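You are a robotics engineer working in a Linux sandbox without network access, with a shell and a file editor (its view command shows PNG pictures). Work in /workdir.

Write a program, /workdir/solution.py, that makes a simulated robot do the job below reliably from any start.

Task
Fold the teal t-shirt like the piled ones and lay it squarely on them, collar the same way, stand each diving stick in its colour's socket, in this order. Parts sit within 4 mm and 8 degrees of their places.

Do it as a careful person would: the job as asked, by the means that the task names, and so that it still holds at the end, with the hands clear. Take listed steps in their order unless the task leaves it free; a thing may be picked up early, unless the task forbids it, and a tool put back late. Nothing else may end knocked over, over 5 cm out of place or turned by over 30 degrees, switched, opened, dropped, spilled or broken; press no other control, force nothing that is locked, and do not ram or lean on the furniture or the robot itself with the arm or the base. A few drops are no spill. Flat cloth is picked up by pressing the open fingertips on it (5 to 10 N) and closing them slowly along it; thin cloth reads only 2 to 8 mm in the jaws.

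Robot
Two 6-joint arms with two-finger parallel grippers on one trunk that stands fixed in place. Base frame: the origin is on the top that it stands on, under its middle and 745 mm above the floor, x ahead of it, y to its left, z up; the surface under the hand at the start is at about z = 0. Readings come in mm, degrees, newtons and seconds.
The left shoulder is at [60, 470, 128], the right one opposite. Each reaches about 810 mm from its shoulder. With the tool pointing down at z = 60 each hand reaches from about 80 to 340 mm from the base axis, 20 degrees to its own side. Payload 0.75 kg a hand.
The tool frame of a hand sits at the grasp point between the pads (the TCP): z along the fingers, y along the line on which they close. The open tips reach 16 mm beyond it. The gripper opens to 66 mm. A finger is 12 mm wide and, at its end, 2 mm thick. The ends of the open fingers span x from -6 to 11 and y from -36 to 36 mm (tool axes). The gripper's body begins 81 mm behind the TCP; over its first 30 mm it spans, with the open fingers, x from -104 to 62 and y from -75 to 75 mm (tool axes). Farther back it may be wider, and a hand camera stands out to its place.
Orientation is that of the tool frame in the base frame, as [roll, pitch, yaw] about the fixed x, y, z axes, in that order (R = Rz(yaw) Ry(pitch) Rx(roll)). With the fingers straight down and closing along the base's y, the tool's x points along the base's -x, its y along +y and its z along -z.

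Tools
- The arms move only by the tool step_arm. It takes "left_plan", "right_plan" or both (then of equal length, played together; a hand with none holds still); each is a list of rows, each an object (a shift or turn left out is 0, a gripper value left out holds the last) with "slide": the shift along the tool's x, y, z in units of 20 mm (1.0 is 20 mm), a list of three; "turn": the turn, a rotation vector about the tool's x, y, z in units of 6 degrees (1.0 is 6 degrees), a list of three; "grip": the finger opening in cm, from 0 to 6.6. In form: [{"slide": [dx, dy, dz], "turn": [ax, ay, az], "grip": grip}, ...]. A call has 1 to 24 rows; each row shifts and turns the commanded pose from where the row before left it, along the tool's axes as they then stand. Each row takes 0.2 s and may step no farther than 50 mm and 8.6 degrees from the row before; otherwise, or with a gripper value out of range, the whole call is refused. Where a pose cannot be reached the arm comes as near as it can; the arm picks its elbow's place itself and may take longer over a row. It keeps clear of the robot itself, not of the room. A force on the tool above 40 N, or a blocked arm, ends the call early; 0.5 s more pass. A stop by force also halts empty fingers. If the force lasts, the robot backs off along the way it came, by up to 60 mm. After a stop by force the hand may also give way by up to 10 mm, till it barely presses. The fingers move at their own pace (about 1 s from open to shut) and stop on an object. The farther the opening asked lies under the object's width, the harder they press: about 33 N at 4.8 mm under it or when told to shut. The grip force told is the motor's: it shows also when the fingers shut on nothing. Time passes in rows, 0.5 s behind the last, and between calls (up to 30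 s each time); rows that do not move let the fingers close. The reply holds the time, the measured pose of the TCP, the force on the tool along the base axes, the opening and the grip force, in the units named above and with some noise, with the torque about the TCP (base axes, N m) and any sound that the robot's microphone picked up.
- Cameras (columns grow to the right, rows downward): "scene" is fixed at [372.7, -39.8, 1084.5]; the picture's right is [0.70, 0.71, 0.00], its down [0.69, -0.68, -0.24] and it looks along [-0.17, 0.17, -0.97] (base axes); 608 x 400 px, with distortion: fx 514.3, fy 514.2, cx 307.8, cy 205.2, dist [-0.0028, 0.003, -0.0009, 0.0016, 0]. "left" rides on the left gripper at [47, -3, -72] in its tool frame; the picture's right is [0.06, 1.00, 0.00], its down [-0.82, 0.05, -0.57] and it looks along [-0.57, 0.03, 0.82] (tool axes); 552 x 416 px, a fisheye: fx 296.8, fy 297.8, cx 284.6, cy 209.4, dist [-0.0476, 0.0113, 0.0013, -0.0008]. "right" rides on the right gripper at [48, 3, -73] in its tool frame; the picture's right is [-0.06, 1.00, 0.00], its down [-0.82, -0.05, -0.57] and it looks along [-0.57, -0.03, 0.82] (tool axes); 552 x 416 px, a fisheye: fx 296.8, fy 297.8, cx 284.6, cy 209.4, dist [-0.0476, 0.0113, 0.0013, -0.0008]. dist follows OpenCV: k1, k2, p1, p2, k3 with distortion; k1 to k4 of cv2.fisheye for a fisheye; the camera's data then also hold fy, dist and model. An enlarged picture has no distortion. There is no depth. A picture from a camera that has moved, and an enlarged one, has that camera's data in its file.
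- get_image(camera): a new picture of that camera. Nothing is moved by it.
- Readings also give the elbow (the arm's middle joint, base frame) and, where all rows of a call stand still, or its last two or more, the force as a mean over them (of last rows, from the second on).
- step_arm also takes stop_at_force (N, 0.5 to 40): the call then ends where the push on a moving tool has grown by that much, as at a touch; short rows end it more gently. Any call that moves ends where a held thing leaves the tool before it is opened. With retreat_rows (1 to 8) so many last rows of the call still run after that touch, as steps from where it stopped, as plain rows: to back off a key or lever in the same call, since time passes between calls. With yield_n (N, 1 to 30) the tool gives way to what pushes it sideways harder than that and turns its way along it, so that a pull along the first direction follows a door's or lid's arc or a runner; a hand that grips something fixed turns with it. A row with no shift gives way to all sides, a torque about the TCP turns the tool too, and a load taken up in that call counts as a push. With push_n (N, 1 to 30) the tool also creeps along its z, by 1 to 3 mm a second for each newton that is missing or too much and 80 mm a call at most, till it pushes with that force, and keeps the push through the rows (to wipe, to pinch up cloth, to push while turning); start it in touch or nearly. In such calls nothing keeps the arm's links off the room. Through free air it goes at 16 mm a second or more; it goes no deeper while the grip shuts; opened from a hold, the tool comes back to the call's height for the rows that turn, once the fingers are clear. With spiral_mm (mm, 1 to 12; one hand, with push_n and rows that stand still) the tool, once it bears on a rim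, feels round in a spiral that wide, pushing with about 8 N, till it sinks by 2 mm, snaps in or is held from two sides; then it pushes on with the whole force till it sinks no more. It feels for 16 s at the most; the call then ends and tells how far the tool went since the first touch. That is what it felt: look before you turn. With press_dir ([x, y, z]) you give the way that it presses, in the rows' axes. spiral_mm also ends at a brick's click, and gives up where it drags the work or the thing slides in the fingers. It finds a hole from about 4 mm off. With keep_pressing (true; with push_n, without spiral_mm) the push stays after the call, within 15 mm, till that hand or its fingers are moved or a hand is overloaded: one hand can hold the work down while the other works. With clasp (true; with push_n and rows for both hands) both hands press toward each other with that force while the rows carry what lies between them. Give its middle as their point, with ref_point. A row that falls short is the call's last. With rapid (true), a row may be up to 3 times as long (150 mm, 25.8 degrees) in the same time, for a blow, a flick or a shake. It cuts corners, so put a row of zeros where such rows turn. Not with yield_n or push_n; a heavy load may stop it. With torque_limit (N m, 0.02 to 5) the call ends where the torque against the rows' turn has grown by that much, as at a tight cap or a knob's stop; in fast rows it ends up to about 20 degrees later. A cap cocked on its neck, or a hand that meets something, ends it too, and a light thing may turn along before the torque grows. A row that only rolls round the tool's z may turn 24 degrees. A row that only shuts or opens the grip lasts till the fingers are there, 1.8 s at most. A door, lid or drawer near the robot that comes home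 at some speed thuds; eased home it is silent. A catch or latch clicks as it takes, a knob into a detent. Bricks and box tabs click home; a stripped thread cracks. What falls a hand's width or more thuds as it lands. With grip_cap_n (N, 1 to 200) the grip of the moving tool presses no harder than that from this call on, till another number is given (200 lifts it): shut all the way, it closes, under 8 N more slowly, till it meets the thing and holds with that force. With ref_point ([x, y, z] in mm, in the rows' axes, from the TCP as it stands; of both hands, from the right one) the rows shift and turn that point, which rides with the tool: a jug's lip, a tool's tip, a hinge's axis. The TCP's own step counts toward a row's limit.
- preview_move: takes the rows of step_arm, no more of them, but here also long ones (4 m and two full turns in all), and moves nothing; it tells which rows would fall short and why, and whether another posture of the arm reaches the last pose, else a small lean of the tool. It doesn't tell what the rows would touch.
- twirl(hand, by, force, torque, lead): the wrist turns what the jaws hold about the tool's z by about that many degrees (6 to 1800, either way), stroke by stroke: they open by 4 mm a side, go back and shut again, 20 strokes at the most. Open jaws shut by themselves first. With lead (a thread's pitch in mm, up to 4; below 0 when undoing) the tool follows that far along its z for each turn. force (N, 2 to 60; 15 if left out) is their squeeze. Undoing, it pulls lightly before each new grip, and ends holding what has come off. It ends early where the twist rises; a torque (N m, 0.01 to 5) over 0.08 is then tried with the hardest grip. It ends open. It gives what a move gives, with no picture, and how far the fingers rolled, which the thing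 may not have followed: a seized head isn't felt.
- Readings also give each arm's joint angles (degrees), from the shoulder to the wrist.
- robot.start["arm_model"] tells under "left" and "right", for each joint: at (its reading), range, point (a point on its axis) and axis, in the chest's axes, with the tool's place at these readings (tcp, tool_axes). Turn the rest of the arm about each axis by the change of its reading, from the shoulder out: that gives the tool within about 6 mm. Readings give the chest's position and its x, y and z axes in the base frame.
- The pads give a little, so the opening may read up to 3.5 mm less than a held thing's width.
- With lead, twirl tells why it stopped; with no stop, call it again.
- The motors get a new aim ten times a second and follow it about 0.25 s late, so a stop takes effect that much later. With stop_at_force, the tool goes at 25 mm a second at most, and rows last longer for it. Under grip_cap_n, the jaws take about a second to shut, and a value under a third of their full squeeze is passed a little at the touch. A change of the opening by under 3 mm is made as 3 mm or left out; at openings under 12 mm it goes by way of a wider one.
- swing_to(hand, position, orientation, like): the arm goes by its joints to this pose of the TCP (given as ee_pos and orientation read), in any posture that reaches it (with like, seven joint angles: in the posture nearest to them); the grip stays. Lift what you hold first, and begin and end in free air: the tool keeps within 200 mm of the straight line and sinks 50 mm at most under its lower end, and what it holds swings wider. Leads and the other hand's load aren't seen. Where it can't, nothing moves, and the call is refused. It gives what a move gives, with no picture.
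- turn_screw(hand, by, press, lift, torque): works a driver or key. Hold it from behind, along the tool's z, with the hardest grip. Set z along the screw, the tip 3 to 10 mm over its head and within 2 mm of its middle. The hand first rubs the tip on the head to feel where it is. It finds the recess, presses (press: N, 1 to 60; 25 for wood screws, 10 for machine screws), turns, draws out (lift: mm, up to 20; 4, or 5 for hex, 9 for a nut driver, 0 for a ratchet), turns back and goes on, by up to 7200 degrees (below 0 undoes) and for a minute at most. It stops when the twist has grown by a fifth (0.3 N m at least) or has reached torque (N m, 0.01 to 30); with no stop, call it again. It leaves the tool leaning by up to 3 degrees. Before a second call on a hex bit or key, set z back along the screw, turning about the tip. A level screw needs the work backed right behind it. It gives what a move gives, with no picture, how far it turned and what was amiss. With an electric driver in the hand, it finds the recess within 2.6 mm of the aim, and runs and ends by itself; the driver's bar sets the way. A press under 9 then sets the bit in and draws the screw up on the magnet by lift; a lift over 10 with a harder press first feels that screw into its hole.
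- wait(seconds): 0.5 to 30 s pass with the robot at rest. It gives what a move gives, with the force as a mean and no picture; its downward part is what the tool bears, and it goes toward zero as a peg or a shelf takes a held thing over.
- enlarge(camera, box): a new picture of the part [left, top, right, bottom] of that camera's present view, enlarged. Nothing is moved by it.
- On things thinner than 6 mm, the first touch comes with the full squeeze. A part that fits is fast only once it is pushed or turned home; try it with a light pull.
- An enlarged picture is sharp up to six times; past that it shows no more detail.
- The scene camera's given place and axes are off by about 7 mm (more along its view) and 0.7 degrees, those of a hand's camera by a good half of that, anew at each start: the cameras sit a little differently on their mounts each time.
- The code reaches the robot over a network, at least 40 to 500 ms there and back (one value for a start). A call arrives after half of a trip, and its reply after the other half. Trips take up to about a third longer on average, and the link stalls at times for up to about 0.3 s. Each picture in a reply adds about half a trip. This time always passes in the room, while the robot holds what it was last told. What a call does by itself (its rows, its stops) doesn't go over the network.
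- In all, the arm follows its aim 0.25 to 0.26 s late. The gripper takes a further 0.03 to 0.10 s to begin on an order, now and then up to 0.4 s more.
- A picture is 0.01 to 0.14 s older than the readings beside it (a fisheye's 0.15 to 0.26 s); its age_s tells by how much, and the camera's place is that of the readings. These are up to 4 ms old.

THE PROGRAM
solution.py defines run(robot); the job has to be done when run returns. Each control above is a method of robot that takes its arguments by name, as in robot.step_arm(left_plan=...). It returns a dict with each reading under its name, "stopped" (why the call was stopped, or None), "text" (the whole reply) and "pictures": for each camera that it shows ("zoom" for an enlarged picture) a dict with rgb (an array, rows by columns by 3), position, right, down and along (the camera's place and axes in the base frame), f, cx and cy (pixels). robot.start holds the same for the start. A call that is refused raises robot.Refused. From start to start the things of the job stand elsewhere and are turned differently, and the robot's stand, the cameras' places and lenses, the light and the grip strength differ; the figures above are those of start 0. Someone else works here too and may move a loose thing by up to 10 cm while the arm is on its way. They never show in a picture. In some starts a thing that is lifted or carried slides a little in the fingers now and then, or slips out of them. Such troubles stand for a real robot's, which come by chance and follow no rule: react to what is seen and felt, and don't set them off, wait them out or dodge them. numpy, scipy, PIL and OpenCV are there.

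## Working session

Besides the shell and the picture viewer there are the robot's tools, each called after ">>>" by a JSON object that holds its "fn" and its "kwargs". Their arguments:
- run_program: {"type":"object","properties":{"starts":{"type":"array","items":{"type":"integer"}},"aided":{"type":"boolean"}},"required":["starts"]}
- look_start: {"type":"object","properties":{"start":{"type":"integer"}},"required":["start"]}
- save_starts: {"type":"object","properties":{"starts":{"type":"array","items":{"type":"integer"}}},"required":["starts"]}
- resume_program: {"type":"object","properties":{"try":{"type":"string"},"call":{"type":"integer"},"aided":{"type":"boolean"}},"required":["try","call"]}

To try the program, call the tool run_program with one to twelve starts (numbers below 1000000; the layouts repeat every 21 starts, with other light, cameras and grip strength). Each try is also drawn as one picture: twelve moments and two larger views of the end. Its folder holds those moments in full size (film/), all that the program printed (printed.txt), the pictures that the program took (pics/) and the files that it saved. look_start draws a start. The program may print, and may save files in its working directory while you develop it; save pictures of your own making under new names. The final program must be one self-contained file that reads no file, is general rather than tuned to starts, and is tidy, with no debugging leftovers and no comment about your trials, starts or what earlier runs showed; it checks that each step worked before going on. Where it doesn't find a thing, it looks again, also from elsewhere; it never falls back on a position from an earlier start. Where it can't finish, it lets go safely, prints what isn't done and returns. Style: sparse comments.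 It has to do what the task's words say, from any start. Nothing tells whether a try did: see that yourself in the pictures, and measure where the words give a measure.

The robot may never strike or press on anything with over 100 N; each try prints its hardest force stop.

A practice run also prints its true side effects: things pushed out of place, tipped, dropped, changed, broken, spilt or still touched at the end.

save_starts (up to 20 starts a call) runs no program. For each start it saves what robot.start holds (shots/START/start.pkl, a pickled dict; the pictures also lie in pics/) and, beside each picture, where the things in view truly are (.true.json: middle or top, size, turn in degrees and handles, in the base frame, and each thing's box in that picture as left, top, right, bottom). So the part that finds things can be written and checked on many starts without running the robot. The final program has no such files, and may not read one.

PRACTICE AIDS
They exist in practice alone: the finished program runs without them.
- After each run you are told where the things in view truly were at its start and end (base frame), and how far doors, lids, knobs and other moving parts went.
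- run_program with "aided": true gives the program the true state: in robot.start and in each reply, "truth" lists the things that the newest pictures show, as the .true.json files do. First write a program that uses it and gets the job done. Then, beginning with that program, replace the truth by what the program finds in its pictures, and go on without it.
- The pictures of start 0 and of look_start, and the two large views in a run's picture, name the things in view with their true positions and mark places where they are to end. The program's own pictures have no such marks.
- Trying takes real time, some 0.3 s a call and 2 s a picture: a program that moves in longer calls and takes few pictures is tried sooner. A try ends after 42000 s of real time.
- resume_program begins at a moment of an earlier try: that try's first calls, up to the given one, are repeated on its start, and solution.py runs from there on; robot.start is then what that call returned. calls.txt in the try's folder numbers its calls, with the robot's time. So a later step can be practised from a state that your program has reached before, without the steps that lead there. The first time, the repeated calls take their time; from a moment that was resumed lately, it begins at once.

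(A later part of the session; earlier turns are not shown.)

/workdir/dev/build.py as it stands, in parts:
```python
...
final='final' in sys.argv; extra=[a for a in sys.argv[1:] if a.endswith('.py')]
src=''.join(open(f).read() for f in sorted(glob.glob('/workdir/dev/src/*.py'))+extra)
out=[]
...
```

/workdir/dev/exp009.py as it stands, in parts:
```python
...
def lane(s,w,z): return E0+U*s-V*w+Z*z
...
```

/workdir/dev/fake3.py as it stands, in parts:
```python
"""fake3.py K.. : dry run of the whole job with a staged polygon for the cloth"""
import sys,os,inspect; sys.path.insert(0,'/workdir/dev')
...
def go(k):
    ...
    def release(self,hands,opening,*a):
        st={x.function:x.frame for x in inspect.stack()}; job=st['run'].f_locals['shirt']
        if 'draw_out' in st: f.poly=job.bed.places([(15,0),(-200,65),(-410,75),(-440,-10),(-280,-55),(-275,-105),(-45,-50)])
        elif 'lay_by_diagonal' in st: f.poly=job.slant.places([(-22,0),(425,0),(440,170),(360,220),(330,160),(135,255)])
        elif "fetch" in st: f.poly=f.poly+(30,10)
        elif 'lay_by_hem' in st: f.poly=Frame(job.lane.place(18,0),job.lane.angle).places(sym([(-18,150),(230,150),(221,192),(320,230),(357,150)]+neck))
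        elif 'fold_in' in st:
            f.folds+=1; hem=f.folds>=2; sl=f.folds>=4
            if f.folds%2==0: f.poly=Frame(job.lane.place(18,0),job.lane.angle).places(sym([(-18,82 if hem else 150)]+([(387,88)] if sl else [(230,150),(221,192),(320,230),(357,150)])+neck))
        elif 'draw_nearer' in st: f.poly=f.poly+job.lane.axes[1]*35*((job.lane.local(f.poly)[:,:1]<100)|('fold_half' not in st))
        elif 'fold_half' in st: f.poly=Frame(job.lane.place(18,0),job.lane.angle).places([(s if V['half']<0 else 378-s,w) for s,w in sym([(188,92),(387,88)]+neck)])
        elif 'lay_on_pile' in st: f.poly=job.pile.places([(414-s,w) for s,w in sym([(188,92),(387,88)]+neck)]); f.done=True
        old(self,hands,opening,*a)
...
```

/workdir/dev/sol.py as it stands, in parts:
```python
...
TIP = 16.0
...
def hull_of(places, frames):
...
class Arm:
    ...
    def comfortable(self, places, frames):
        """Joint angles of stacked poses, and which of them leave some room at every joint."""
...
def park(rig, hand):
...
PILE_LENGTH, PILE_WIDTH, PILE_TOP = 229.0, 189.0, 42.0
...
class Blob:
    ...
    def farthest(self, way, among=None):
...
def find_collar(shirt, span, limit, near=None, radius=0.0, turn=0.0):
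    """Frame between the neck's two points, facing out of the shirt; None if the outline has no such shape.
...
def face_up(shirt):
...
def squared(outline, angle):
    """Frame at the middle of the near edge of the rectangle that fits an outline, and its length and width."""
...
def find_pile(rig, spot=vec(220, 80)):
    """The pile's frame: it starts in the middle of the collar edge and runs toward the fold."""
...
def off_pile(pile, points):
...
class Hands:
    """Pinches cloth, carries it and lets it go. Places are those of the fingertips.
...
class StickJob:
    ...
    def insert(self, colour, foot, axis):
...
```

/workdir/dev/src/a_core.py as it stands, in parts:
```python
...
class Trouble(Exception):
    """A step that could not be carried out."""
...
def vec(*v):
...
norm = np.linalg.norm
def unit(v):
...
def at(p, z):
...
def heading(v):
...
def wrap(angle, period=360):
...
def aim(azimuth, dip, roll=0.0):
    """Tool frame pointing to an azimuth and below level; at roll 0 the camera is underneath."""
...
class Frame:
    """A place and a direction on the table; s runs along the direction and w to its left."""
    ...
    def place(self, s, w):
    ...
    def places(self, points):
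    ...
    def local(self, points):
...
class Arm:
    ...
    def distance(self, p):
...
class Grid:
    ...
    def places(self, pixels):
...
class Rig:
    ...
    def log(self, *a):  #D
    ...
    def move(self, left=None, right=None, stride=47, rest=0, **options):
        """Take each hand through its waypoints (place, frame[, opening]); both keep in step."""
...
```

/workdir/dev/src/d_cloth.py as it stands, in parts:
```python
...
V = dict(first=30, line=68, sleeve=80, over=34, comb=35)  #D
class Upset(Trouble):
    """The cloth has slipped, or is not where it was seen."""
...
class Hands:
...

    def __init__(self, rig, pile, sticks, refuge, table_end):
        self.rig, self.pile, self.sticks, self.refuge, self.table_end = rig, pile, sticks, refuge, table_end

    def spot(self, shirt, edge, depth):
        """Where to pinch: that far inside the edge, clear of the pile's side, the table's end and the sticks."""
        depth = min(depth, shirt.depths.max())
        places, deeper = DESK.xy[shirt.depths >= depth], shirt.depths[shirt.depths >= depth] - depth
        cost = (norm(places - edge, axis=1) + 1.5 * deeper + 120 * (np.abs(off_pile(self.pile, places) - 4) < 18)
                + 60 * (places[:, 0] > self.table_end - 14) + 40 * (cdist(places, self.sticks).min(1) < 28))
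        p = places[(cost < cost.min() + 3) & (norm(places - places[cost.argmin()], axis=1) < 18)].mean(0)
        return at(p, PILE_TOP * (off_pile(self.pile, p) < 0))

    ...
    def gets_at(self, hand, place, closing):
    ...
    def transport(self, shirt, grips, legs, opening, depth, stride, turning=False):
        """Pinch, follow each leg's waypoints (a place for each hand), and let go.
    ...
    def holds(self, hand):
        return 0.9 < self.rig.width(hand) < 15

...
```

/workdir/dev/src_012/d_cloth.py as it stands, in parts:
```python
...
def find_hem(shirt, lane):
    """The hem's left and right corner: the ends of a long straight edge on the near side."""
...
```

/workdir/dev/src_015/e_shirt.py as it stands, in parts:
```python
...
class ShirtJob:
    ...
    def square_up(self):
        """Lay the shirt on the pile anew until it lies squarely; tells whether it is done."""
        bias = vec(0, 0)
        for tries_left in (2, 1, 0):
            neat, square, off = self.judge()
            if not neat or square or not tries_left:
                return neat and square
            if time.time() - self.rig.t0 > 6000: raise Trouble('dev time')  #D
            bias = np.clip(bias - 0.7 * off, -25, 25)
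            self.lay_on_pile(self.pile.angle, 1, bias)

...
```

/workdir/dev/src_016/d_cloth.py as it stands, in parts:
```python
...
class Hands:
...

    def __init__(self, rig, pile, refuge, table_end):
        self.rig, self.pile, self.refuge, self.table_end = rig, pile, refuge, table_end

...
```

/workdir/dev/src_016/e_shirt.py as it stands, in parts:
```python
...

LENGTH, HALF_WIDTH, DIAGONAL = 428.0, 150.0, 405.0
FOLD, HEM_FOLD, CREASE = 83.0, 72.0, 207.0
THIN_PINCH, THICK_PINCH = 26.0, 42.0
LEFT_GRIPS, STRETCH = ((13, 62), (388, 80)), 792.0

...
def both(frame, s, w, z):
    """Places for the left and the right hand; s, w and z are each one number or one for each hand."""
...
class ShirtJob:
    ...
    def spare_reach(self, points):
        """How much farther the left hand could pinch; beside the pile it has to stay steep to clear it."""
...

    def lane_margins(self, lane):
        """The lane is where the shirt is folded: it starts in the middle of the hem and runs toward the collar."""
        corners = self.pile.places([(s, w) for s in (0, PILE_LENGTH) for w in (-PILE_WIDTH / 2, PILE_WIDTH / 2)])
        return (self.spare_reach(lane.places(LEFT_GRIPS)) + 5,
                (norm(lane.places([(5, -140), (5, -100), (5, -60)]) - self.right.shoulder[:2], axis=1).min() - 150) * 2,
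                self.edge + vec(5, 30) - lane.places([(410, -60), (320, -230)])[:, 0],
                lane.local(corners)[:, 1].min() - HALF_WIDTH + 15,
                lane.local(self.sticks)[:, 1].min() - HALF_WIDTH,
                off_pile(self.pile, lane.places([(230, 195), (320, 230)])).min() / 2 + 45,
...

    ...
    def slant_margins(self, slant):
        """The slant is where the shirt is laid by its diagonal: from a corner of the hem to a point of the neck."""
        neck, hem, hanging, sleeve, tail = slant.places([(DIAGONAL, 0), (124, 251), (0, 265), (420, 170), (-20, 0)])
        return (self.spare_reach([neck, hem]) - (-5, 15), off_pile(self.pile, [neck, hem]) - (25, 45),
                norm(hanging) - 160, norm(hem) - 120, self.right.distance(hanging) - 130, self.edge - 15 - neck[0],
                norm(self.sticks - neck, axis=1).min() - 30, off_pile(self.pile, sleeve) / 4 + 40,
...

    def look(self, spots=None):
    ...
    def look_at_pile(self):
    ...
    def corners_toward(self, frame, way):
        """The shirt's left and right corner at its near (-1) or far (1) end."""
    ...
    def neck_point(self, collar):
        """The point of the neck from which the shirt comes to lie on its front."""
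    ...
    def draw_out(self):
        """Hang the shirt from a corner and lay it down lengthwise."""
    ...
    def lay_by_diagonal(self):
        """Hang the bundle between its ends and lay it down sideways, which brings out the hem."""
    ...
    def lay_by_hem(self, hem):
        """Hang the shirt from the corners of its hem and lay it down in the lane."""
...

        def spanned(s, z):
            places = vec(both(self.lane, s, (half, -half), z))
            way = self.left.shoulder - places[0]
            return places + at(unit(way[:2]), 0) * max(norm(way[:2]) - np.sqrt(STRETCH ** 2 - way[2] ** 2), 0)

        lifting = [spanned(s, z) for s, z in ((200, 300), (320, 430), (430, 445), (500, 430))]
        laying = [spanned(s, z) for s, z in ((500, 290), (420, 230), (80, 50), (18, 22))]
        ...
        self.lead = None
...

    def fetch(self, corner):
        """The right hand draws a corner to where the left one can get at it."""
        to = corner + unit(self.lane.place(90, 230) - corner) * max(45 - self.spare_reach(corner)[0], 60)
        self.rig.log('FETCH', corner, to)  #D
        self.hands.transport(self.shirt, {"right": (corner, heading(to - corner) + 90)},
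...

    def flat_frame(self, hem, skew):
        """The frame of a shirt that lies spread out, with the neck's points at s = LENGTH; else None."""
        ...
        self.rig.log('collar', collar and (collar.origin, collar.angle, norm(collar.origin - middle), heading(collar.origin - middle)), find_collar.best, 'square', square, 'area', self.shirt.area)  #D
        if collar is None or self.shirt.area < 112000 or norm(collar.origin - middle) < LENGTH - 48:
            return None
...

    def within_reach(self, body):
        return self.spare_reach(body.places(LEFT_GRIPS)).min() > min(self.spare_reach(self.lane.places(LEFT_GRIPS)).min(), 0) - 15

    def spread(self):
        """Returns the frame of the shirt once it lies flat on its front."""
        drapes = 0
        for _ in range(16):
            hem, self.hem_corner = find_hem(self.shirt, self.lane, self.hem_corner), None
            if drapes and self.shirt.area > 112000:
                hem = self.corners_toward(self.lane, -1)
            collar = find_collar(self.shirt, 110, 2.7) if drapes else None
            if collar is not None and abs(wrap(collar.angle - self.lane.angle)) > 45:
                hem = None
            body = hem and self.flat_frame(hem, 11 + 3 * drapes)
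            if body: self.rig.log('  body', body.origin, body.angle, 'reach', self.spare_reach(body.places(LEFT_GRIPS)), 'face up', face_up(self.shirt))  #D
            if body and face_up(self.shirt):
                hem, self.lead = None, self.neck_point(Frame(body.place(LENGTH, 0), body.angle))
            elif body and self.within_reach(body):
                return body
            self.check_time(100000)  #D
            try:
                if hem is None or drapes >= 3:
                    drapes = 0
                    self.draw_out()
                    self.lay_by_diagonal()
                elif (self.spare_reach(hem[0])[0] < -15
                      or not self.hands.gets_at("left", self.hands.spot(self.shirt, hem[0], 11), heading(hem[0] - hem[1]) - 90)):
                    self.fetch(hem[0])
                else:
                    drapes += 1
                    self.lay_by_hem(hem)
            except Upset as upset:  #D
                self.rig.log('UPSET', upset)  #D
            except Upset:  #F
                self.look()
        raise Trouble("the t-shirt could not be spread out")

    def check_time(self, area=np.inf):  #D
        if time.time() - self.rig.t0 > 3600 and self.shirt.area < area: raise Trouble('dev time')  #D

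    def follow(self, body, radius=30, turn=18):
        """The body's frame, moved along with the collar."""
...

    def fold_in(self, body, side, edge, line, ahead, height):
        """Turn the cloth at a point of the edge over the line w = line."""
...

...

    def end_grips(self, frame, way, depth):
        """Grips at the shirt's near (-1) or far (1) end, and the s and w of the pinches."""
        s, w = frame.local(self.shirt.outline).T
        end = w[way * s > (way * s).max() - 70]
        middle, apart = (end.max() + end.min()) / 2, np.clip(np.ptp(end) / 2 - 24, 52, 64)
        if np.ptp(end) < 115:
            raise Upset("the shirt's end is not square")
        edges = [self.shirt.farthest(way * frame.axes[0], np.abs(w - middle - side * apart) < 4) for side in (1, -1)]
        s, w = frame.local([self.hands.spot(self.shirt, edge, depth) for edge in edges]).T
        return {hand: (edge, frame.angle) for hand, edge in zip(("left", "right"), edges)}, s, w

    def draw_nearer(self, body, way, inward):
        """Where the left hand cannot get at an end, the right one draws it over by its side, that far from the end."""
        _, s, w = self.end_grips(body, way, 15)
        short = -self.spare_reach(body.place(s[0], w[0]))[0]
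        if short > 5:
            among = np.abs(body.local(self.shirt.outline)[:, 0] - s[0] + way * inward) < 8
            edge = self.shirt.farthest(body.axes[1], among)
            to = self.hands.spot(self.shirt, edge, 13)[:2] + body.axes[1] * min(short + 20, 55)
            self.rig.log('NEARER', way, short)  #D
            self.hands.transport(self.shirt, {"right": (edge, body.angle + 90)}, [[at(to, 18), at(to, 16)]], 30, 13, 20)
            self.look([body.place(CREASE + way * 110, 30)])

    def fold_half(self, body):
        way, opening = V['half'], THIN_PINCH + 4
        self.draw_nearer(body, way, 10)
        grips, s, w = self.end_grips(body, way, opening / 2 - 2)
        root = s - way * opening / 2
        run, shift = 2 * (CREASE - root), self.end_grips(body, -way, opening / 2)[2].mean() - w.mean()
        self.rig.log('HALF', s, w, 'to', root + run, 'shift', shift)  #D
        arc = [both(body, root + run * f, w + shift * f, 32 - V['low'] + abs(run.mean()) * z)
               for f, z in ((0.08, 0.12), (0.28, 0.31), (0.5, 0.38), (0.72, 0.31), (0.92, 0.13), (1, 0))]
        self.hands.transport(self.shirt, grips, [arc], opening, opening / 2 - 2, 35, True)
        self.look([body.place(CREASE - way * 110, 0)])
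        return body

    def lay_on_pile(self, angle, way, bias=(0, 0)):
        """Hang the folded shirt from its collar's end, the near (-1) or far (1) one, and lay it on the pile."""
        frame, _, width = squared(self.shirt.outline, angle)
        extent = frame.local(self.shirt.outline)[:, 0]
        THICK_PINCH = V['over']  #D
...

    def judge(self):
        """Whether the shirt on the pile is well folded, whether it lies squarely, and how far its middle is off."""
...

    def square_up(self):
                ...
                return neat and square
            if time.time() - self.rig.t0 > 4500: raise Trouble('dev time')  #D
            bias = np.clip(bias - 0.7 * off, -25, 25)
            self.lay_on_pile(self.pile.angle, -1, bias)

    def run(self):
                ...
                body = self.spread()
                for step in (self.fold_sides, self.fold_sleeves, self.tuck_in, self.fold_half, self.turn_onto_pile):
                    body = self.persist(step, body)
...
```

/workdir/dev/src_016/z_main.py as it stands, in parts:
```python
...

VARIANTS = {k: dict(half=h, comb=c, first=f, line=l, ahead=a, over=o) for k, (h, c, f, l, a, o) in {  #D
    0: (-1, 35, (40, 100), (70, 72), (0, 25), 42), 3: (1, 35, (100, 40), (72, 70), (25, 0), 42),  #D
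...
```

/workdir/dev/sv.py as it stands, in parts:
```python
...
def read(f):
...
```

View /workdir/dev/t.png

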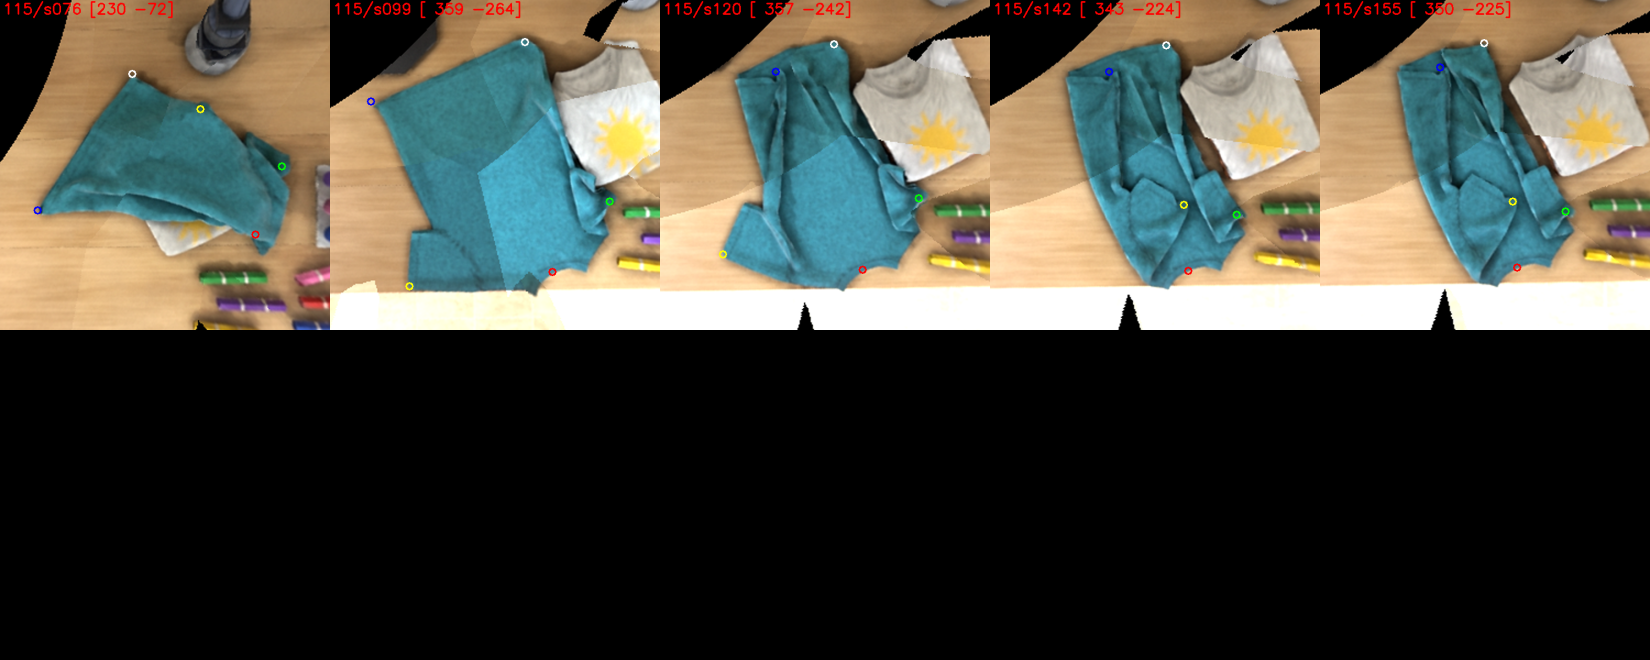

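```bash
cd /workdir/dev; python - <<'EOF'
def sub(f,a,b):
    s=open('src/'+f).read(); assert s.count(a)==1,(f,a,s.count(a)); open('src/'+f,'w').write(s.replace(a,b))
def cut(f,a,b,new):
    s=open('src/'+f).read(); i=s.index(a); j=s.index(b,i); open('src/'+f,'w').write(s[:i]+new+s[j:])
sub('d_cloth.py','''    def __init__(self, rig, pile, sticks, refuge, table_end):
        self.rig, self.pile, self.sticks, self.refuge, self.table_end = rig, pile, sticks, refuge, table_end''','''    def __init__(self, rig, pile, refuge, table_end):
        self.rig, self.pile, self.refuge, self.table_end = rig, pile, refuge, table_end''')
sub('d_cloth.py',"clear of the pile's side, the table's end and the sticks.","clear of the pile's side and of the table's end.")
sub('d_cloth.py'," + 40 * (cdist(places, self.sticks).min(1) < 28))",")")
sub('d_cloth.py',"self.rig.width(hand) < 15","self.rig.width(hand) < 14")
E='e_shirt.py'
sub(E,'''FOLD, HEM_FOLD, CREASE = 83.0, 72.0, 207.0
THIN_PINCH, THICK_PINCH = 26.0, 42.0
LEFT_GRIPS, STRETCH = ((13, 62), (388, 80)), 792.0''','''SLEEVE_FOLD, HEM_FOLD, CREASE = 80.0, 68.0, 198.0
THIN_PINCH, THICK_PINCH = 26.0, 34.0
LEFT_GRIPS, STRETCH = ((13, 58), (215, 70)), 792.0
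HEM_ON_SLANT = 124, 251''')
sub(E,'''        return (self.spare_reach(lane.places(LEFT_GRIPS)) + 5,
''','''        return (self.spare_reach(lane.places(LEFT_GRIPS)) + 15, 785 - self.left.distance(lane.place(388, 58)),
''')
sub(E,"lane.local(corners)[:, 1].min() - HALF_WIDTH + 15,","lane.local(corners)[:, 1].min() - HALF_WIDTH + 5,")
sub(E,"(DIAGONAL, 0), (124, 251), (0, 265)","(DIAGONAL, 0), HEM_ON_SLANT, (0, 265)")
sub(E,"norm(hanging) - 160, norm(hem) - 120,","norm(hanging) - 160, norm(hem) - 120, hem[0] - 60,")
cut(E,'''        to = corner + unit(self.lane.place(90, 230)''',"        self.rig.log('FETCH'",'''        way = self.slant.place(*HEM_ON_SLANT) - corner
        to = corner + unit(way) * min(norm(way) + 15, 130)
''')
cut(E,"    def spread(self):","    def check_time",'''    def spread(self):
        """Returns the frame of the shirt once it lies flat on its front."""
        drapes = fetches = 0
        for _ in range(16):
            hem, self.hem_corner = find_hem(self.shirt, self.lane, self.hem_corner), None
            if drapes and self.shirt.area > FLAT_AREA:
                hem = self.corners_toward(self.lane, -1)
            body = hem and self.flat_frame(hem, 11 + 3 * drapes)
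            if body: self.rig.log('  body', body.origin, body.angle, 'reach', self.spare_reach(body.places(LEFT_GRIPS)), 'face up', face_up(self.shirt))  #D
            if body and face_up(self.shirt):
                hem, self.lead = None, self.neck_point(Frame(body.place(LENGTH, 0), body.angle))
            elif body and self.within_reach(body):
                return body
            elif drapes and not body:
                collar = find_collar(self.shirt, 110, 4.2)
                self.rig.log('  any collar', collar and (collar.origin, collar.angle), find_collar.best)  #D
                if collar is not None and abs(wrap(collar.angle - self.lane.angle)) > 60:
                    hem, self.lead = None, self.neck_point(collar)
            self.check_time(100000)  #D
            try:
                if hem is None or drapes >= 3 or fetches >= 3:
                    drapes = fetches = 0
                    self.draw_out()
                    self.lay_by_diagonal()
                elif (self.spare_reach(hem[0])[0] < -15
                      or not self.hands.gets_at("left", self.hands.spot(self.shirt, hem[0], 11), heading(hem[0] - hem[1]) - 90)):
                    fetches += 1
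                    self.fetch(hem[0])
                else:
                    drapes += 1
                    self.lay_by_hem(hem)
            except Upset as upset:  #D
                self.rig.log('UPSET', upset)  #D
            except Upset:  #F
                self.look()
        raise Trouble("the t-shirt could not be spread out")

''')
sub(E,"self.shirt.area < 112000 or","self.shirt.area < FLAT_AREA or")
sub(E,"LENGTH, HALF_WIDTH, DIAGONAL = 428.0, 150.0, 405.0","LENGTH, HALF_WIDTH, DIAGONAL, FLAT_AREA = 428.0, 150.0, 405.0, 112000.0")
cut(E,"    def fold_in(self","    def end_grips",'''    def fold_in(self, body, side, edge, line, least, height):
        """Turn the cloth at a point of the edge over the line w = line, and carry it at least that far past it."""
        depth = THIN_PINCH / 2 - 2
        s, w = body.local(self.hands.spot(self.shirt, edge, depth))
        free = side * (w - line) - THIN_PINCH / 2
        radius, middle = (free + max(free, least)) / 2, line - side * max(least - free, 0) / 2
        self.rig.log('FOLD', side, 'at', s, w, 'line', line, 'free', free, 'to', middle - side * radius)  #D
        arc = [at(body.place(max(s, 28), middle + side * radius * share), z)
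               for share, z in ((0.7, 14 + radius / 2), (0, 14 + radius * 0.75), (-0.7, height + radius * 0.35), (-1, height))]
        self.hands.transport(self.shirt, {"right": (edge, body.angle - side * 90)}, [arc], THIN_PINCH, depth, 28, True)

    def fold_flaps(self, body, edges, lines, least, height):
        folds = [fold for fold in zip((1, -1), edges, lines) if fold[0] * (body.local(fold[1])[1] - fold[2]) > 26]
        for fold in folds:
            self.fold_in(body, *fold, least, height)
        if folds:
            self.look(body.places([(95, 0), (325, 0)]))
            body = self.follow(body)
        return body

    def fold_sides(self, body):
        HEM_FOLD = V['line']  #D
        s, w = body.local(self.shirt.outline).T
        middle = np.clip((w[s < s.min() + 100].max() + w[s < s.min() + 100].min()) / 2, -10, 10)
        edges = [self.shirt.farthest(side * body.axes[1], np.abs(s - body.local(corner)[0] - V['first']) < 6) if V['first'] else corner
                 for side, corner in zip((1, -1), self.corners_toward(body, -1))]
        return self.fold_flaps(body, edges, (middle + HEM_FOLD, middle - HEM_FOLD), 48, 16)

    def fold_sleeves(self, body):
        SLEEVE_FOLD = V['sleeve']  #D
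        among = np.abs(body.local(self.shirt.outline)[:, 0] - LENGTH + 135) < 22
        edges = [self.shirt.farthest(side * body.axes[1], among) for side in (1, -1)]
        return self.fold_flaps(body, edges, (SLEEVE_FOLD, -SLEEVE_FOLD), SLEEVE_FOLD, 20)

''')
cut(E,"    def end_grips","    def judge",'''    def end_grips(self, frame, way, depth):
        """Grips near the corners of the shirt's near (-1) or far (1) end, and the s and w of the pinches."""
        s, w = frame.local(self.shirt.outline).T
        end = w[way * s > (way * s).max() - 55]
        middle, apart = (end.max() + end.min()) / 2, np.clip(np.ptp(end) / 2 - 20, 52, 80)
        if np.ptp(end) < 115:
            raise Upset("the shirt's end is not square")
        edges = [self.shirt.farthest(way * frame.axes[0], np.abs(w - middle - side * apart) < 4) for side in (1, -1)]
        s, w = frame.local([self.hands.spot(self.shirt, edge, depth) for edge in edges]).T
        return {hand: (edge, frame.angle) for hand, edge in zip(("left", "right"), edges)}, s, w

    def draw_nearer(self, body, inward):
        """Where the left hand cannot get at the near end, the right one draws it over by its side, that far from the end."""
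        for _ in range(2):
            _, s, w = self.end_grips(body, -1, 15)
            short = -self.spare_reach(body.place(s[0], w[0]))[0]
            if short < 5:
                return
            among = np.abs(body.local(self.shirt.outline)[:, 0] - s[0] - inward) < 8
            edge = self.shirt.farthest(body.axes[1], among)
            to = self.hands.spot(self.shirt, edge, 13)[:2] + body.axes[1] * min(short + 20, 60)
            self.rig.log('NEARER', short)  #D
            self.hands.transport(self.shirt, {"right": (edge, body.angle + 90)}, [[at(to, 18), at(to, 16)]], 30, 13, 20)
            self.look([body.place(s[0] + 90, 30)])

    def fold_half(self, body):
        opening = THIN_PINCH + 4
        self.draw_nearer(body, 10)
        grips, s, w = self.end_grips(body, -1, opening / 2 - 2)
        root = s + opening / 2
        run, shift = 2 * (CREASE - root), self.end_grips(body, 1, opening / 2)[2].mean() - w.mean()
        self.rig.log('HALF', s, w, 'to', root + run, 'shift', shift)  #D
        arc = [both(body, root + run * f, w + shift * f, 24 + run.mean() * z)
               for f, z in ((0.08, 0.12), (0.28, 0.31), (0.5, 0.38), (0.72, 0.31), (0.92, 0.13), (1, 0))]
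        self.hands.transport(self.shirt, grips, [arc], opening, opening / 2 - 2, 35, True)
        self.look([body.place(CREASE + 110, 0)])
        return body

    def lay_on_pile(self, angle, way, bias=(0, 0)):
        """Hang the folded shirt from its fold, which is its near (-1) or far (1) end, and lay it on the pile."""
        THICK_PINCH = V['over']  #D
        frame, _, width = squared(self.shirt.outline, angle)
        extent = frame.local(self.shirt.outline)[:, 0]
        length, neck, depth = np.ptp(extent), extent.max() if way < 0 else extent.min(), THICK_PINCH / 2
        self.rig.log('TRANSFER', 'size', length, width, 'angle', frame.angle - angle, 'bias', vec(bias))  #D
        if abs(length - PILE_LENGTH) > 50 or abs(width - PILE_WIDTH) > 50:
            raise Upset("the folded shirt is out of shape")
        grips, s, w = self.end_grips(frame, way, depth)
        free = np.abs(s - neck) - THICK_PINCH / 2
        onto = Frame(self.pile.place((PILE_LENGTH - length) / 2 + 12 + bias[0], bias[1]), self.pile.angle)
        self.rig.log('  grips', s, w, 'free', free)  #D
        top = PILE_TOP + free + 45
        lifting = [both(frame, s - way * ahead, w, self.shirt.height + z) for ahead, z in ((35, 70), (80, 170))]
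        lifting += [both(frame, s + 100, w, top) if way < 0 else both(onto, 100, w, top), both(onto, 30, w, top), both(onto, 0, w, top)]
        laying = [both(onto, free * f, w, PILE_TOP + free * z) for f, z in ((0.02, 1.0), (0.22, 0.8), (0.52, 0.54), (0.8, 0.3))]
        laying.append(both(onto, free - 8, w, PILE_TOP + 24))
        self.hands.transport(self.shirt, grips, [lifting, laying], THICK_PINCH, depth, 30, True)
        self.look_at_pile()

    def turn_onto_pile(self, body):
        rig = self.rig
        self.draw_nearer(body, 75)
        rig.move(right=park(rig, "right"))
        self.pile = self.hands.pile = find_pile(rig, self.pile.place(PILE_LENGTH / 2, 0))
        rig.move(left=(vec(250, 330, 280), aim(-40, 90), 66))
        self.lay_on_pile(body.angle, -1)

''')
sub(E,"self.lay_on_pile(self.pile.angle, -1, bias)","self.lay_on_pile(self.pile.angle, 1, bias)")
sub(E,"self.fold_sleeves, self.tuck_in, self.fold_half","self.fold_sleeves, self.fold_half")
sub(E,"self.rig.t0 > 4500","self.rig.t0 > 5500")
s=open('src/z_main.py').read(); s=s[:s.index('VARIANTS = {k')]+'''VARIANTS = {k: dict(first=f, line=l, sleeve=z, over=o) for k, (f, l, z, o) in {  #D
    0: (30, 68, 80, 34), 1: (0, 62, 76, 34), 2: (30, 62, 83, 40), 3: (0, 68, 76, 28), 5: (30, 68, 76, 40), 6: (30, 62, 80, 28),  #D
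    8: (0, 62, 83, 34), 9: (30, 68, 83, 34), 10: (30, 62, 76, 34), 12: (0, 68, 80, 40), 16: (30, 56, 80, 34), 18: (0, 56, 76, 40)}.items()}  #D
'''
open('src/z_main.py','w').write(s)
s=open('fake3.py').read()
s=s.replace("[(s if V['half']<0 else 378-s,w) for s,w in sym([(188,92),(387,88)]+neck)]","sym([(180,88),(387,88)]+neck)")
s=s.replace("f.poly=f.poly+(30,10)","f.poly=f.poly+(30,10)").replace("(-18,82 if hem else 150)","(-18,72 if hem else 150)")
open('fake3.py','w').write(s)
EOF
python build.py; (python fake3.py 0 10 2 & python fake3.py 12 9 3; wait); for k in 0 10 12 2 9 3; do echo == $k; grep -E 'lane|slant|NEARER|FETCH|UPSET|TROUBLE|nudged|Error|RESULT' /tmp/fake_start$k/log.txt | cut -c1-170; grep 'plan' /tmp/fake_start$k/log.txt | awk '{printf "%s%d ", substr($5,1,1), $7}'; echo; done
```

```text
12 end 384.3 True
0 end 331.9 True
10 end 372.6 True
9 end 363.1 True
3 end 323.6 True
2 end 388.9 True
== 0
[47 t=63.0 r=25] lane [100.0, -160.0] 0.0 edge 562.0 [187, 146, 71, 52, 57, 172, 87, 109, 75, 30, 35]
[47 t=63.0 r=25] slant [290.0, -380.0] 60.0 [91, 110, 207, 197, 95, 79, 75, 93, 54, 107, 59, 38, 77]
[157 t=229.2 r=32]    nudged right [411.4, -62.4, 160.0] [411.4, -62.4, 160.0] 12.0
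[177 t=260.8 r=33]    nudged left [501.4, -97.5, 42.1] [501.4, -97.5, 42.1] 8.0
[177 t=260.8 r=33]    nudged left [497.6, -83.6, 87.6] [497.6, -83.6, 87.6] 8.0
[177 t=260.8 r=33]    nudged left [493.1, -67.0, 160.0] [493.1, -67.0, 160.0] 8.0
[207 t=320.5 r=35] RESULT size [220.3, 182.9] overhang far,left,near,right [-1.9, -1.9, -6.8, -4.2] angle 0.0 collar [-7.2, 1.0] 1.411497 face True
l10 r3 l63 r21 r5 r4 r7 r5 l39 r9 l18 r27 
== 10
[45 t=60.9 r=23] lane [170.0, -340.0] 21.0 edge 562.0 [3, -3, 21, 11, -7, 41, -18, 2, 17, 119, 56]
[45 t=60.9 r=23] slant [260.0, -440.0] 60.0 [62, 52, 43, 32, 149, 112, 45, 35, 84, 40, 36, 48, 35]
[136 t=199.4 r=30]    nudged right [397.1, -28.5, 103.7] [397.1, -28.5, 103.7] 8.0
[160 t=233.4 r=32] NEARER 17.7
[174 t=249.9 r=32] NEARER 21.8
[203 t=290.3 r=34]    nudged left [522.6, -139.9, 38.2] [522.6, -139.9, 38.2] 8.0
[203 t=290.3 r=34]    nudged right [574.3, -258.5, 43.1] [574.3, -258.5, 43.1] 8.0
[203 t=290.3 r=34]    nudged right [583.7, -265.6, 90.2] [583.7, -265.6, 90.2] 16.0
[203 t=290.3 r=34]    nudged right [594.9, -274.0, 160.0] [594.9, -274.0, 160.0] 24.0
[207 t=298.8 r=35] NEARER 22.3
[242 t=350.5 r=37]    nudged right [412.2, -74.0, 168.9] [412.2, -74.0, 168.9] 12.0
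[247 t=359.5 r=37] RESULT size [219.7, 182.5] overhang far,left,near,right [-1.9, -2.4, -7.3, -4.1] angle 0.0 collar [-7.5, 0.2] 1.3277899 face True
l16 r5 l71 r38 r6 r5 r5 r5 r0 r0 l267 r21 r2 l169 r8 
== 12
[45 t=60.9 r=22] lane [170.0, -320.0] 18.0 edge 560.0 [-15, 4, 16, 12, -13, 45, -22, 0, 44, 102, 63]
[45 t=60.9 r=23] slant [290.0, -335.0] 80.0 [246, 92, 43, 13, 130, 61, 4, 54, 185, 16, 61, 37, 99]
[84 t=122.4 r=25] FETCH [64.7, -156.2] [64.0, -184.3]
[172 t=249.3 r=30]    nudged right [430.5, -110.2, 160.0] [430.5, -110.2, 160.0] 8.0
[177 t=255.2 r=30] NEARER 34.4
[206 t=301.2 r=32]    nudged left [530.9, -138.2, 38.2] [530.9, -138.2, 38.2] 12.0
[206 t=301.2 r=32]    nudged right [576.1, -257.0, 43.8] [576.1, -257.0, 43.8] 12.0
[206 t=301.2 r=32]    nudged right [584.8, -260.7, 91.9] [584.8, -260.7, 91.9] 16.0
[206 t=301.2 r=32]    nudged right [595.3, -265.1, 160.0] [595.3, -265.1, 160.0] 24.0
[210 t=309.9 r=32] NEARER 14.4
[250 t=371.0 r=34] RESULT size [218.7, 181.1] overhang far,left,near,right [-3.6, -2.4, -6.7, -5.5] angle 0.0 collar [-6.7, -1.3] 1.8659128 face True
l12 r3 r2 l69 r34 r6 r5 r5 r4 r0 l187 r22 r0 l168 r8 
== 2
[43 t=59.2 r=24] lane [170.0, -350.0] 18.0 edge 562.0 [-7, -24, -8, -4, -11, 47, -24, 42, 37, 126, 63]
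[43 t=59.2 r=24] slant [275.0, -425.0] 60.0 [65, 28, 100, 23, 136, 106, 60, 48, 69, 20, 41, 47, 52]
[159 t=239.3 r=31] NEARER 26.6
[186 t=279.9 r=32]    nudged left [505.3, -177.8, 41.5] [477.0, -136.6, 41.5] 32.0
[187 t=284.4 r=32]    nudged left [505.3, -177.8, 36.5] [477.0, -136.6, 36.5] 32.0
[189 t=286.2 r=32]    nudged left [511.3, -129.6, 36.5] [499.3, -113.6, 36.5] 0.0
[189 t=286.2 r=32]    nudged right [578.6, -287.8, 43.1] [578.6, -287.8, 43.1] 12.0
[189 t=286.2 r=32]    nudged right [589.3, -292.7, 90.2] [589.3, -292.7, 90.2] 20.0
[189 t=286.2 r=32]    nudged right [602.1, -298.5, 160.0] [602.1, -298.5, 160.0] 28.0
[193 t=294.3 r=33] NEARER 39.5
[205 t=308.7 r=33] NEARER 14.0
[240 t=366.8 r=37]    nudged left [378.2, -29.6, 117.0] [378.2, -29.6, 117.0] 8.0
[240 t=366.8 r=37]    nudged left [396.9, -16.0, 160.0] [396.9, -16.0, 160.0] 16.0
[245 t=375.8 r=37] RESULT size [219.8, 182.2] overhang far,left,near,right [-3.6, -2.1, -6.1, -4.9] angle 0.5 collar [-6.6, 1.0] 1.4421929 face True
l18 r4 l88 r31 r8 r5 r4 r4 r0 l406 r26 r0 r0 l186 r17 
== 9
[47 t=62.8 r=24] lane [170.0, -340.0] 21.0 edge 560.0 [3, -3, 21, 11, -9, 39, -14, 31, 36, 119, 56]
[47 t=62.8 r=24] slant [260.0, -425.0] 55.0 [41, 40, 135, 22, 116, 99, 66, 68, 53, 43, 44, 51, 36]
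[161 t=234.6 r=33] NEARER 18.5
[190 t=280.4 r=35]    nudged left [520.0, -143.6, 38.2] [520.0, -143.6, 38.2] 8.0
[190 t=280.4 r=35]    nudged right [572.0, -257.9, 43.1] [572.0, -257.9, 43.1] 8.0
[190 t=280.4 r=35]    nudged right [581.5, -264.8, 90.2] [581.5, -264.8, 90.2] 12.0
[190 t=280.4 r=35]    nudged right [592.9, -273.0, 160.0] [592.9, -273.0, 160.0] 24.0
[194 t=288.9 r=35] NEARER 23.7
[234 t=349.8 r=39] RESULT size [219.0, 181.7] overhang far,left,near,right [-4.1, -1.8, -5.8, -5.5] angle 0.0 collar [-6.9, -0.2] 1.2844645 face True
l20 r4 l65 r38 r6 r5 r4 r4 r0 l61 r25 r0 l151 r12 
== 3
[43 t=60.0 r=25] lane [160.0, -320.0] 21.0 edge 562.0 [24, 57, 43, 4, 3, 51, 86, 2, 63, 108, 46]
[43 t=60.0 r=25] slant [290.0, -410.0] 60.0 [68, 80, 121, 113, 124, 102, 75, 63, 54, 39, 44, 48, 69]
[133 t=197.4 r=31]    nudged right [380.0, -25.0, 102.7] [380.0, -25.0, 102.7] 8.0
[152 t=225.9 r=31]    nudged right [404.4, -88.1, 160.0] [404.4, -88.1, 160.0] 8.0
[172 t=255.5 r=33]    nudged right [564.1, -235.0, 43.1] [564.1, -235.0, 43.1] 8.0
[172 t=255.5 r=33]    nudged right [573.6, -242.0, 90.2] [573.6, -242.0, 90.2] 12.0
[172 t=255.5 r=33]    nudged right [584.9, -250.4, 160.0] [584.9, -250.4, 160.0] 24.0
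[199 t=301.7 r=36]    nudged right [364.6, 18.7, 128.9] [364.6, 18.7, 128.9] 12.0
[199 t=301.7 r=36]    nudged right [375.2, 14.5, 168.9] [375.2, 14.5, 168.9] 16.0
[204 t=310.7 r=36] RESULT size [220.9, 183.9] overhang far,left,near,right [-2.0, -1.4, -6.6, -3.8] angle 0.5 collar [-8.9, -0.8] 1.696296 face True
l13 r4 l48 r37 r6 r5 r7 r4 l45 r25 l28 r11 
```

```bash
cd /workdir/dev; cat > ed.py <<'EOF'
def sub(f,a,b):
    s=open('/workdir/dev/src/'+f).read(); assert s.count(a)==1,(f,a,s.count(a)); open('/workdir/dev/src/'+f,'w').write(s.replace(a,b))
def cut(f,a,b,new):
    s=open('/workdir/dev/src/'+f).read(); i=s.index(a); j=s.index(b,i) if b else len(s); open('/workdir/dev/src/'+f,'w').write(s[:i]+new+s[j:])
A,B,C,D,E,F,Z='a_core.py b_marks.py c_sight.py d_cloth.py e_shirt.py f_sticks.py z_main.py'.split()
EOF
python - <<'EOF'
from ed import *
sub(E,"LEFT_GRIPS, STRETCH = ((13, 58), (215, 70)), 792.0\nHEM_ON_SLANT = 124, 251","FOLD_CORNER, HEM_ON_SLANT = (215, 70), (124, 251)")
sub(E,'''        return (self.spare_reach(lane.places(LEFT_GRIPS)) + 15, 785 - self.left.distance(lane.place(388, 58)),
''','''        return (self.spare_reach(lane.places([(18, 139), FOLD_CORNER])) + (0, 30), max(self.spare_for_two(lane), 5),
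''')
sub(E,'''    def lane_margins(self, lane):''','''    def spare_for_two(self, body):
        """How much reach the left hand has left when it helps to fold the hem up to the shoulders."""
        return min(self.spare_reach(body.place(13, 52))[0], 768 - self.left.distance(body.place(385, 52)))

    def in_reach(self, places, reach):
        """Places for both hands, shifted as far as the left one needs."""
        way = self.left.shoulder - places[0]
        return places + at(unit(way[:2]), 0) * max(norm(way[:2]) - np.sqrt(reach ** 2 - way[2] ** 2), 0)

    def lane_margins(self, lane):''')
cut(E,'''
        def spanned(s, z):
            places = vec(both(self.lane''',"        lifting = [spanned","        spanned = lambda s, z: self.in_reach(both(self.lane, s, (half, -half), z), 792)\n")
cut(E,"    def within_reach","    def spread","")
sub(E,"            elif body and self.within_reach(body):","            elif body and self.spare_reach(body.place(*FOLD_CORNER))[0] > -75:")
sub(E,"self.spare_reach(body.places(LEFT_GRIPS))","self.spare_reach(body.place(*FOLD_CORNER)), self.spare_for_two(body)")
cut(E,"    def end_grips","    def lay_on_pile",'''    def end_grips(self, frame, way, depth, hands=("left", "right")):
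        """Grips at the shirt's near (-1) or far (1) end, and the s and w of the pinches; one hand takes the middle."""
        s, w = frame.local(self.shirt.outline).T
        end = w[way * s > (way * s).max() - 55]
        middle, apart = (end.max() + end.min()) / 2, np.clip(np.ptp(end) / 2 - 20, 52, 80) * (len(hands) - 1)
        if np.ptp(end) < 105:
            raise Upset("the shirt's end is not square")
        grips = {hand: (self.shirt.farthest(way * frame.axes[0], np.abs(w - middle - side * apart) < 4), frame.angle)
                 for hand, side in zip(hands, (1, -1))}
        return grips, *frame.local([self.hands.spot(self.shirt, edge, depth) for edge, _ in grips.values()]).T

    def fold_half(self, body):
        opening, hands = THIN_PINCH + 4, ("left", "right") if self.spare_for_two(body) > -5 else ("right",)
        if V.get('one'): hands = ("right",)  #D
        grips, s, w = self.end_grips(body, -1, opening / 2 - 2, hands)
        root = s + opening / 2
        run, shift = 2 * (CREASE - root), self.end_grips(body, 1, opening / 2)[2].mean() - w.mean()
        self.rig.log('HALF', s, w, 'to', root + run, 'shift', shift)  #D
        arc = [both(body, root + run * f, w + shift * f, 24 + run.mean() * z)
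               for f, z in ((0.08, 0.12), (0.28, 0.31), (0.5, 0.38), (0.72, 0.31), (0.92, 0.13), (1, 0))]
        self.hands.transport(self.shirt, grips, [arc], opening, opening / 2 - 2, 35, True)
        self.look([body.place(CREASE + 110, 0)])
        return body

    def draw_nearer(self, body):
        """Where the left hand cannot get at the fold, the right one draws the shirt over by its side."""
        for _ in range(3):
            _, s, w = self.end_grips(body, -1, 15)
            short = -self.spare_reach(body.place(s[0], w[0]))[0]
            if short < 5:
                return
            edge = self.shirt.farthest(body.axes[1], np.abs(body.local(self.shirt.outline)[:, 0] - s[0] - 75) < 8)
            to = self.hands.spot(self.shirt, edge, 15)[:2] + body.axes[1] * min(short + 20, 60)
            self.rig.log('NEARER', short)  #D
            self.hands.transport(self.shirt, {"right": (edge, body.angle + 90)}, [[at(to, 18), at(to, 16)]], 34, 15, 20)
            self.look([body.place(s[0] + 90, 30)])

''')
sub(E,"self.draw_nearer(body, 75)","self.draw_nearer(body)")
sub(E,'''        lifting = [both(frame, s - way * ahead, w, self.shirt.height + z) for ahead, z in ((35, 70), (80, 170))]
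        lifting += [both(frame, s + 100, w, top) if way < 0 else both(onto, 100, w, top), both(onto, 30, w, top), both(onto, 0, w, top)]
''','''        lifting = [self.in_reach(both(frame, s - way * ahead, w, z), 750)
                   for ahead, z in ((35, self.shirt.height + 70), (80, self.shirt.height + 170), (100, top))]
        lifting += [both(onto, 30, w, top), both(onto, 0, w, top)]
''')
EOF
python build.py; (python fake3.py 0 10 2 & python fake3.py 12 9 3; wait); for k in 0 10 12 2 9 3; do echo == $k; grep -E 'lane|HALF|NEARER|FETCH|UPSET|TROUBLE|Error' /tmp/fake_start$k/log.txt | cut -c1-170; grep 'plan' /tmp/fake_start$k/log.txt | awk '{printf "%s%d ", substr($5,1,1), $7}'; echo; done
```

```text
12 end 350.3 True
0 end 331.9 True
10 end 328.8 True
9 end 349.2 True
2 end 346.0 True
3 end 316.1 True
== 0
[47 t=63.0 r=23] lane [100.0, -160.0] 0.0 edge 562.0 [214, 161, 51, 52, 57, 172, 87, 109, 75, 30, 35]
[162 t=235.5 r=30] HALF [13.2, 13.0] [55.2, -50.5] to [367.8, 368.0] shift -1.6
l10 r3 l63 r21 r5 r4 r7 r5 l39 r9 l18 r27 
== 10
[45 t=60.9 r=26] lane [170.0, -360.0] 24.0 edge 562.0 [47, 5, 5, 1, -2, 36, -3, -2, 20, 136, 50]
[161 t=235.0 r=33] HALF [12.6] [2.9] to [368.4] shift -7.6
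[173 t=255.4 r=33] NEARER 26.9
l16 r5 l59 r37 r8 r6 r5 r5 r11 r2 l155 r7 
== 12
[45 t=60.9 r=22] lane [170.0, -350.0] 21.0 edge 560.0 [20, 3, 5, 3, -9, 39, -3, 8, 34, 127, 56]
[84 t=122.4 r=24] FETCH [64.7, -156.2] [64.0, -184.3]
[179 t=256.9 r=29] HALF [13.5] [-2.4] to [367.5] shift -2.7
[191 t=276.3 r=29] NEARER 31.1
l12 r3 r2 l73 r35 r10 r6 r4 r5 r10 r0 l161 r7 
== 2
[43 t=59.2 r=18] lane [180.0, -390.0] 27.0 edge 562.0 [14, -16, 5, 8, -6, 22, -17, 13, 24, 158, 53]
[160 t=238.0 r=26] HALF [13.6] [2.1] to [367.4] shift -6.2
[172 t=257.6 r=27] NEARER 48.5
[184 t=272.0 r=27] NEARER 12.2
l18 r4 l74 r38 r8 r6 r8 r5 r15 r0 r0 l182 r19 
== 9
[47 t=62.8 r=26] lane [180.0, -380.0] 27.0 edge 560.0 [24, -7, 5, 13, -8, 20, 3, 23, 29, 149, 53]
[163 t=238.7 r=32] HALF [13.9] [2.7] to [367.1] shift -7.4
[175 t=259.1 r=33] NEARER 39.5
[187 t=273.5 r=34] NEARER 5.7
l20 r4 l61 r39 r7 r6 r6 r5 r13 r0 r0 l156 r13 
== 3
[43 t=60.0 r=21] lane [180.0, -380.0] 30.0 edge 562.0 [22, 42, 5, 19, 2, 20, 101, 15, 54, 152, 46]
[159 t=236.7 r=28] HALF [14.4] [0.5] to [366.6] shift -6.3
l13 r4 l49 r39 r8 r6 r5 r4 r14 l31 r13 
```

```bash
cd /workdir/dev; cat > t_att.py <<'EOF'
import sys; sys.path.insert(0,'/workdir/dev')
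import sol; from sol import *
import fake3
old=Hands.attitudes
def att(self,hand,path,az,partner=None,last_axis=None):
    c,fr=old(self,hand,path,az,partner,last_axis)
    if c>100 and len(path)>3 and c<400:
        arm=self.rig.arms[hand]; print(hand,'cost',round(c))
        for t,f in zip(path,fr):
            p=(t-f[:,2]*TIP)[None]; q,ok=arm.comfortable(p,f[None]); h=hull_of(p,f[None])
            print('  ',t.round(),round(arm.distance(t)),ok[0],q[0].round(),'clear',round((h[...,2]-PILE_TOP*(off_pile(self.pile,h)<12)).min()),'dip',round(np.degrees(np.arcsin(-f[2,2]))))
    return c,fr
Hands.attitudes=att
fake3.go(int(sys.argv[1]))
EOF
python t_att.py 10 | head -40
```

```text
left cost 154
   [ 463. -115.    6.] 710 True [ 46.  60.  45.  48.  45. 111.] clear -11 dip 40
   [ 463. -115.   68.] 710 True [ 48.  50.  56.  45.  35. 105.] clear 30 dip 37
   [ 463. -115.  130.] 710 True [ 48.  46.  50.  37.  41. 115.] clear 92 dip 37
   [434. -95. 163.] 677 True [ 52.  43.  43.  16.  58. 128.] clear 147 dip 50
   [404. -74. 197.] 644 True [ 53.  34.  53.  17.  57. 126.] clear 169 dip 50
   [375. -54. 230.] 612 True [ 58.  35.  39.   3.  78. 131.] clear 207 dip 62
   [346. -34. 263.] 579 True [ 59.  28.  46.   3.  79. 130.] clear 240 dip 62
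   [316. -14. 297.] 547 True [ 61.  21.  49.   4.  82. 129.] clear 273 dip 62
   [287.   7. 330.] 516 True [ 62.  16.  50.   4.  86. 128.] clear 307 dip 62
   [231.  39. 330.] 464 True [ 72.   9.  58.  -7.  91. 134.] clear 331 dip 68
   [231.  39. 280.] 464 True [ 72.   6.  73.  -7.  80. 135.] clear 281 dip 68
   [269.  17. 238.] 499 True [ 68.  12.  73.  -5.  74. 132.] clear 217 dip 68
   [307.  -5. 195.] 536 True [ 64.  19.  70.  -4.  69. 129.] clear 174 dip 68
   [345. -27. 152.] 573 True [ 61.  28.  65.  -3.  65. 126.] clear 132 dip 68
   [384. -49. 110.] 612 True [ 59.  38.  56.  -2.  64. 123.] clear 89 dip 68
   [422. -71.  68.] 651 True [ 54.  46.  51.  10.  56. 116.] clear 51 dip 62
   [460. -93.  25.] 691 True [ 48.  56.  44.  31.  51. 102.] clear 19 dip 50
left cost 190
   [ 326. -180.    6.] 703 True [ 65.  59.  41.  13.  47. 158.] clear -16 dip 55
   [ 342. -173.   40.] 702 True [ 63.  57.  37.  13.  53. 157.] clear 18 dip 55
   [ 358. -166.   75.] 702 True [ 60.  46.  60.  33.  30. 137.] clear 16 dip 40
   [ 378. -157.  125.] 703 True [ 58.  44.  54.  29.  39. 141.] clear 66 dip 40
   [ 399. -148.  175.] 705 True [ 55.  44.  43.  26.  49. 145.] clear 116 dip 40
   [ 408. -144.  228.] 706 True [ 53.  37.  56.  48.  35. 125.] clear 133 dip 25
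   [ 417. -140.  281.] 707 True [ 52.  38.  43.  39.  44. 136.] clear 186 dip 25
   [ 365. -119.  281.] 663 True [ 57.  34.  40.  21.  59. 153.] clear 222 dip 40
   [312. -98. 281.] 622 True [ 57.  23.  61.  33.  53. 153.] clear 210 dip 37
   [260. -77. 281.] 583 True [ 59.  31.  42.  31.  83. 155.] clear 243 dip 50
   [208. -56. 281.] 547 True [ 63.  18.  62.  30.  74. 156.] clear 253 dip 50
   [155. -35. 281.] 514 True [ 69.   9.  75.  28.  68. 159.] clear 253 dip 50
   [128. -48. 281.] 523 True [ 68.   8.  82.  44.  62. 158.] clear 240 dip 39
   [132. -47. 236.] 522 True [ 67.   9.  89.  48.  56. 151.] clear 195 dip 39
   [167. -30. 197.] 511 True [ 62.  17.  82.  44.  70. 159.] clear 159 dip 46
   [193. -17. 172.] 505 True [ 58.  18.  85.  45.  70. 153.] clear 134 dip 46
   [219.  -5. 147.] 501 True [ 54.  20.  86.  46.  70. 147.] clear 109 dip 46
   [244.   7. 124.] 498 True [ 51.  23.  87.  47.  70. 142.] clear 85 dip 46
   [268.  19. 100.] 497 True [ 48.  26.  87.  47.  70. 138.] clear 62 dip 46
   [296.  32.  66.] 498 True [ 45.  34.  78.  42.  78. 144.] clear 70 dip 49
left cost 155
```

```bash
cd /workdir/dev; python build.py; cp -r src src_018
```

```text
(no output)
```

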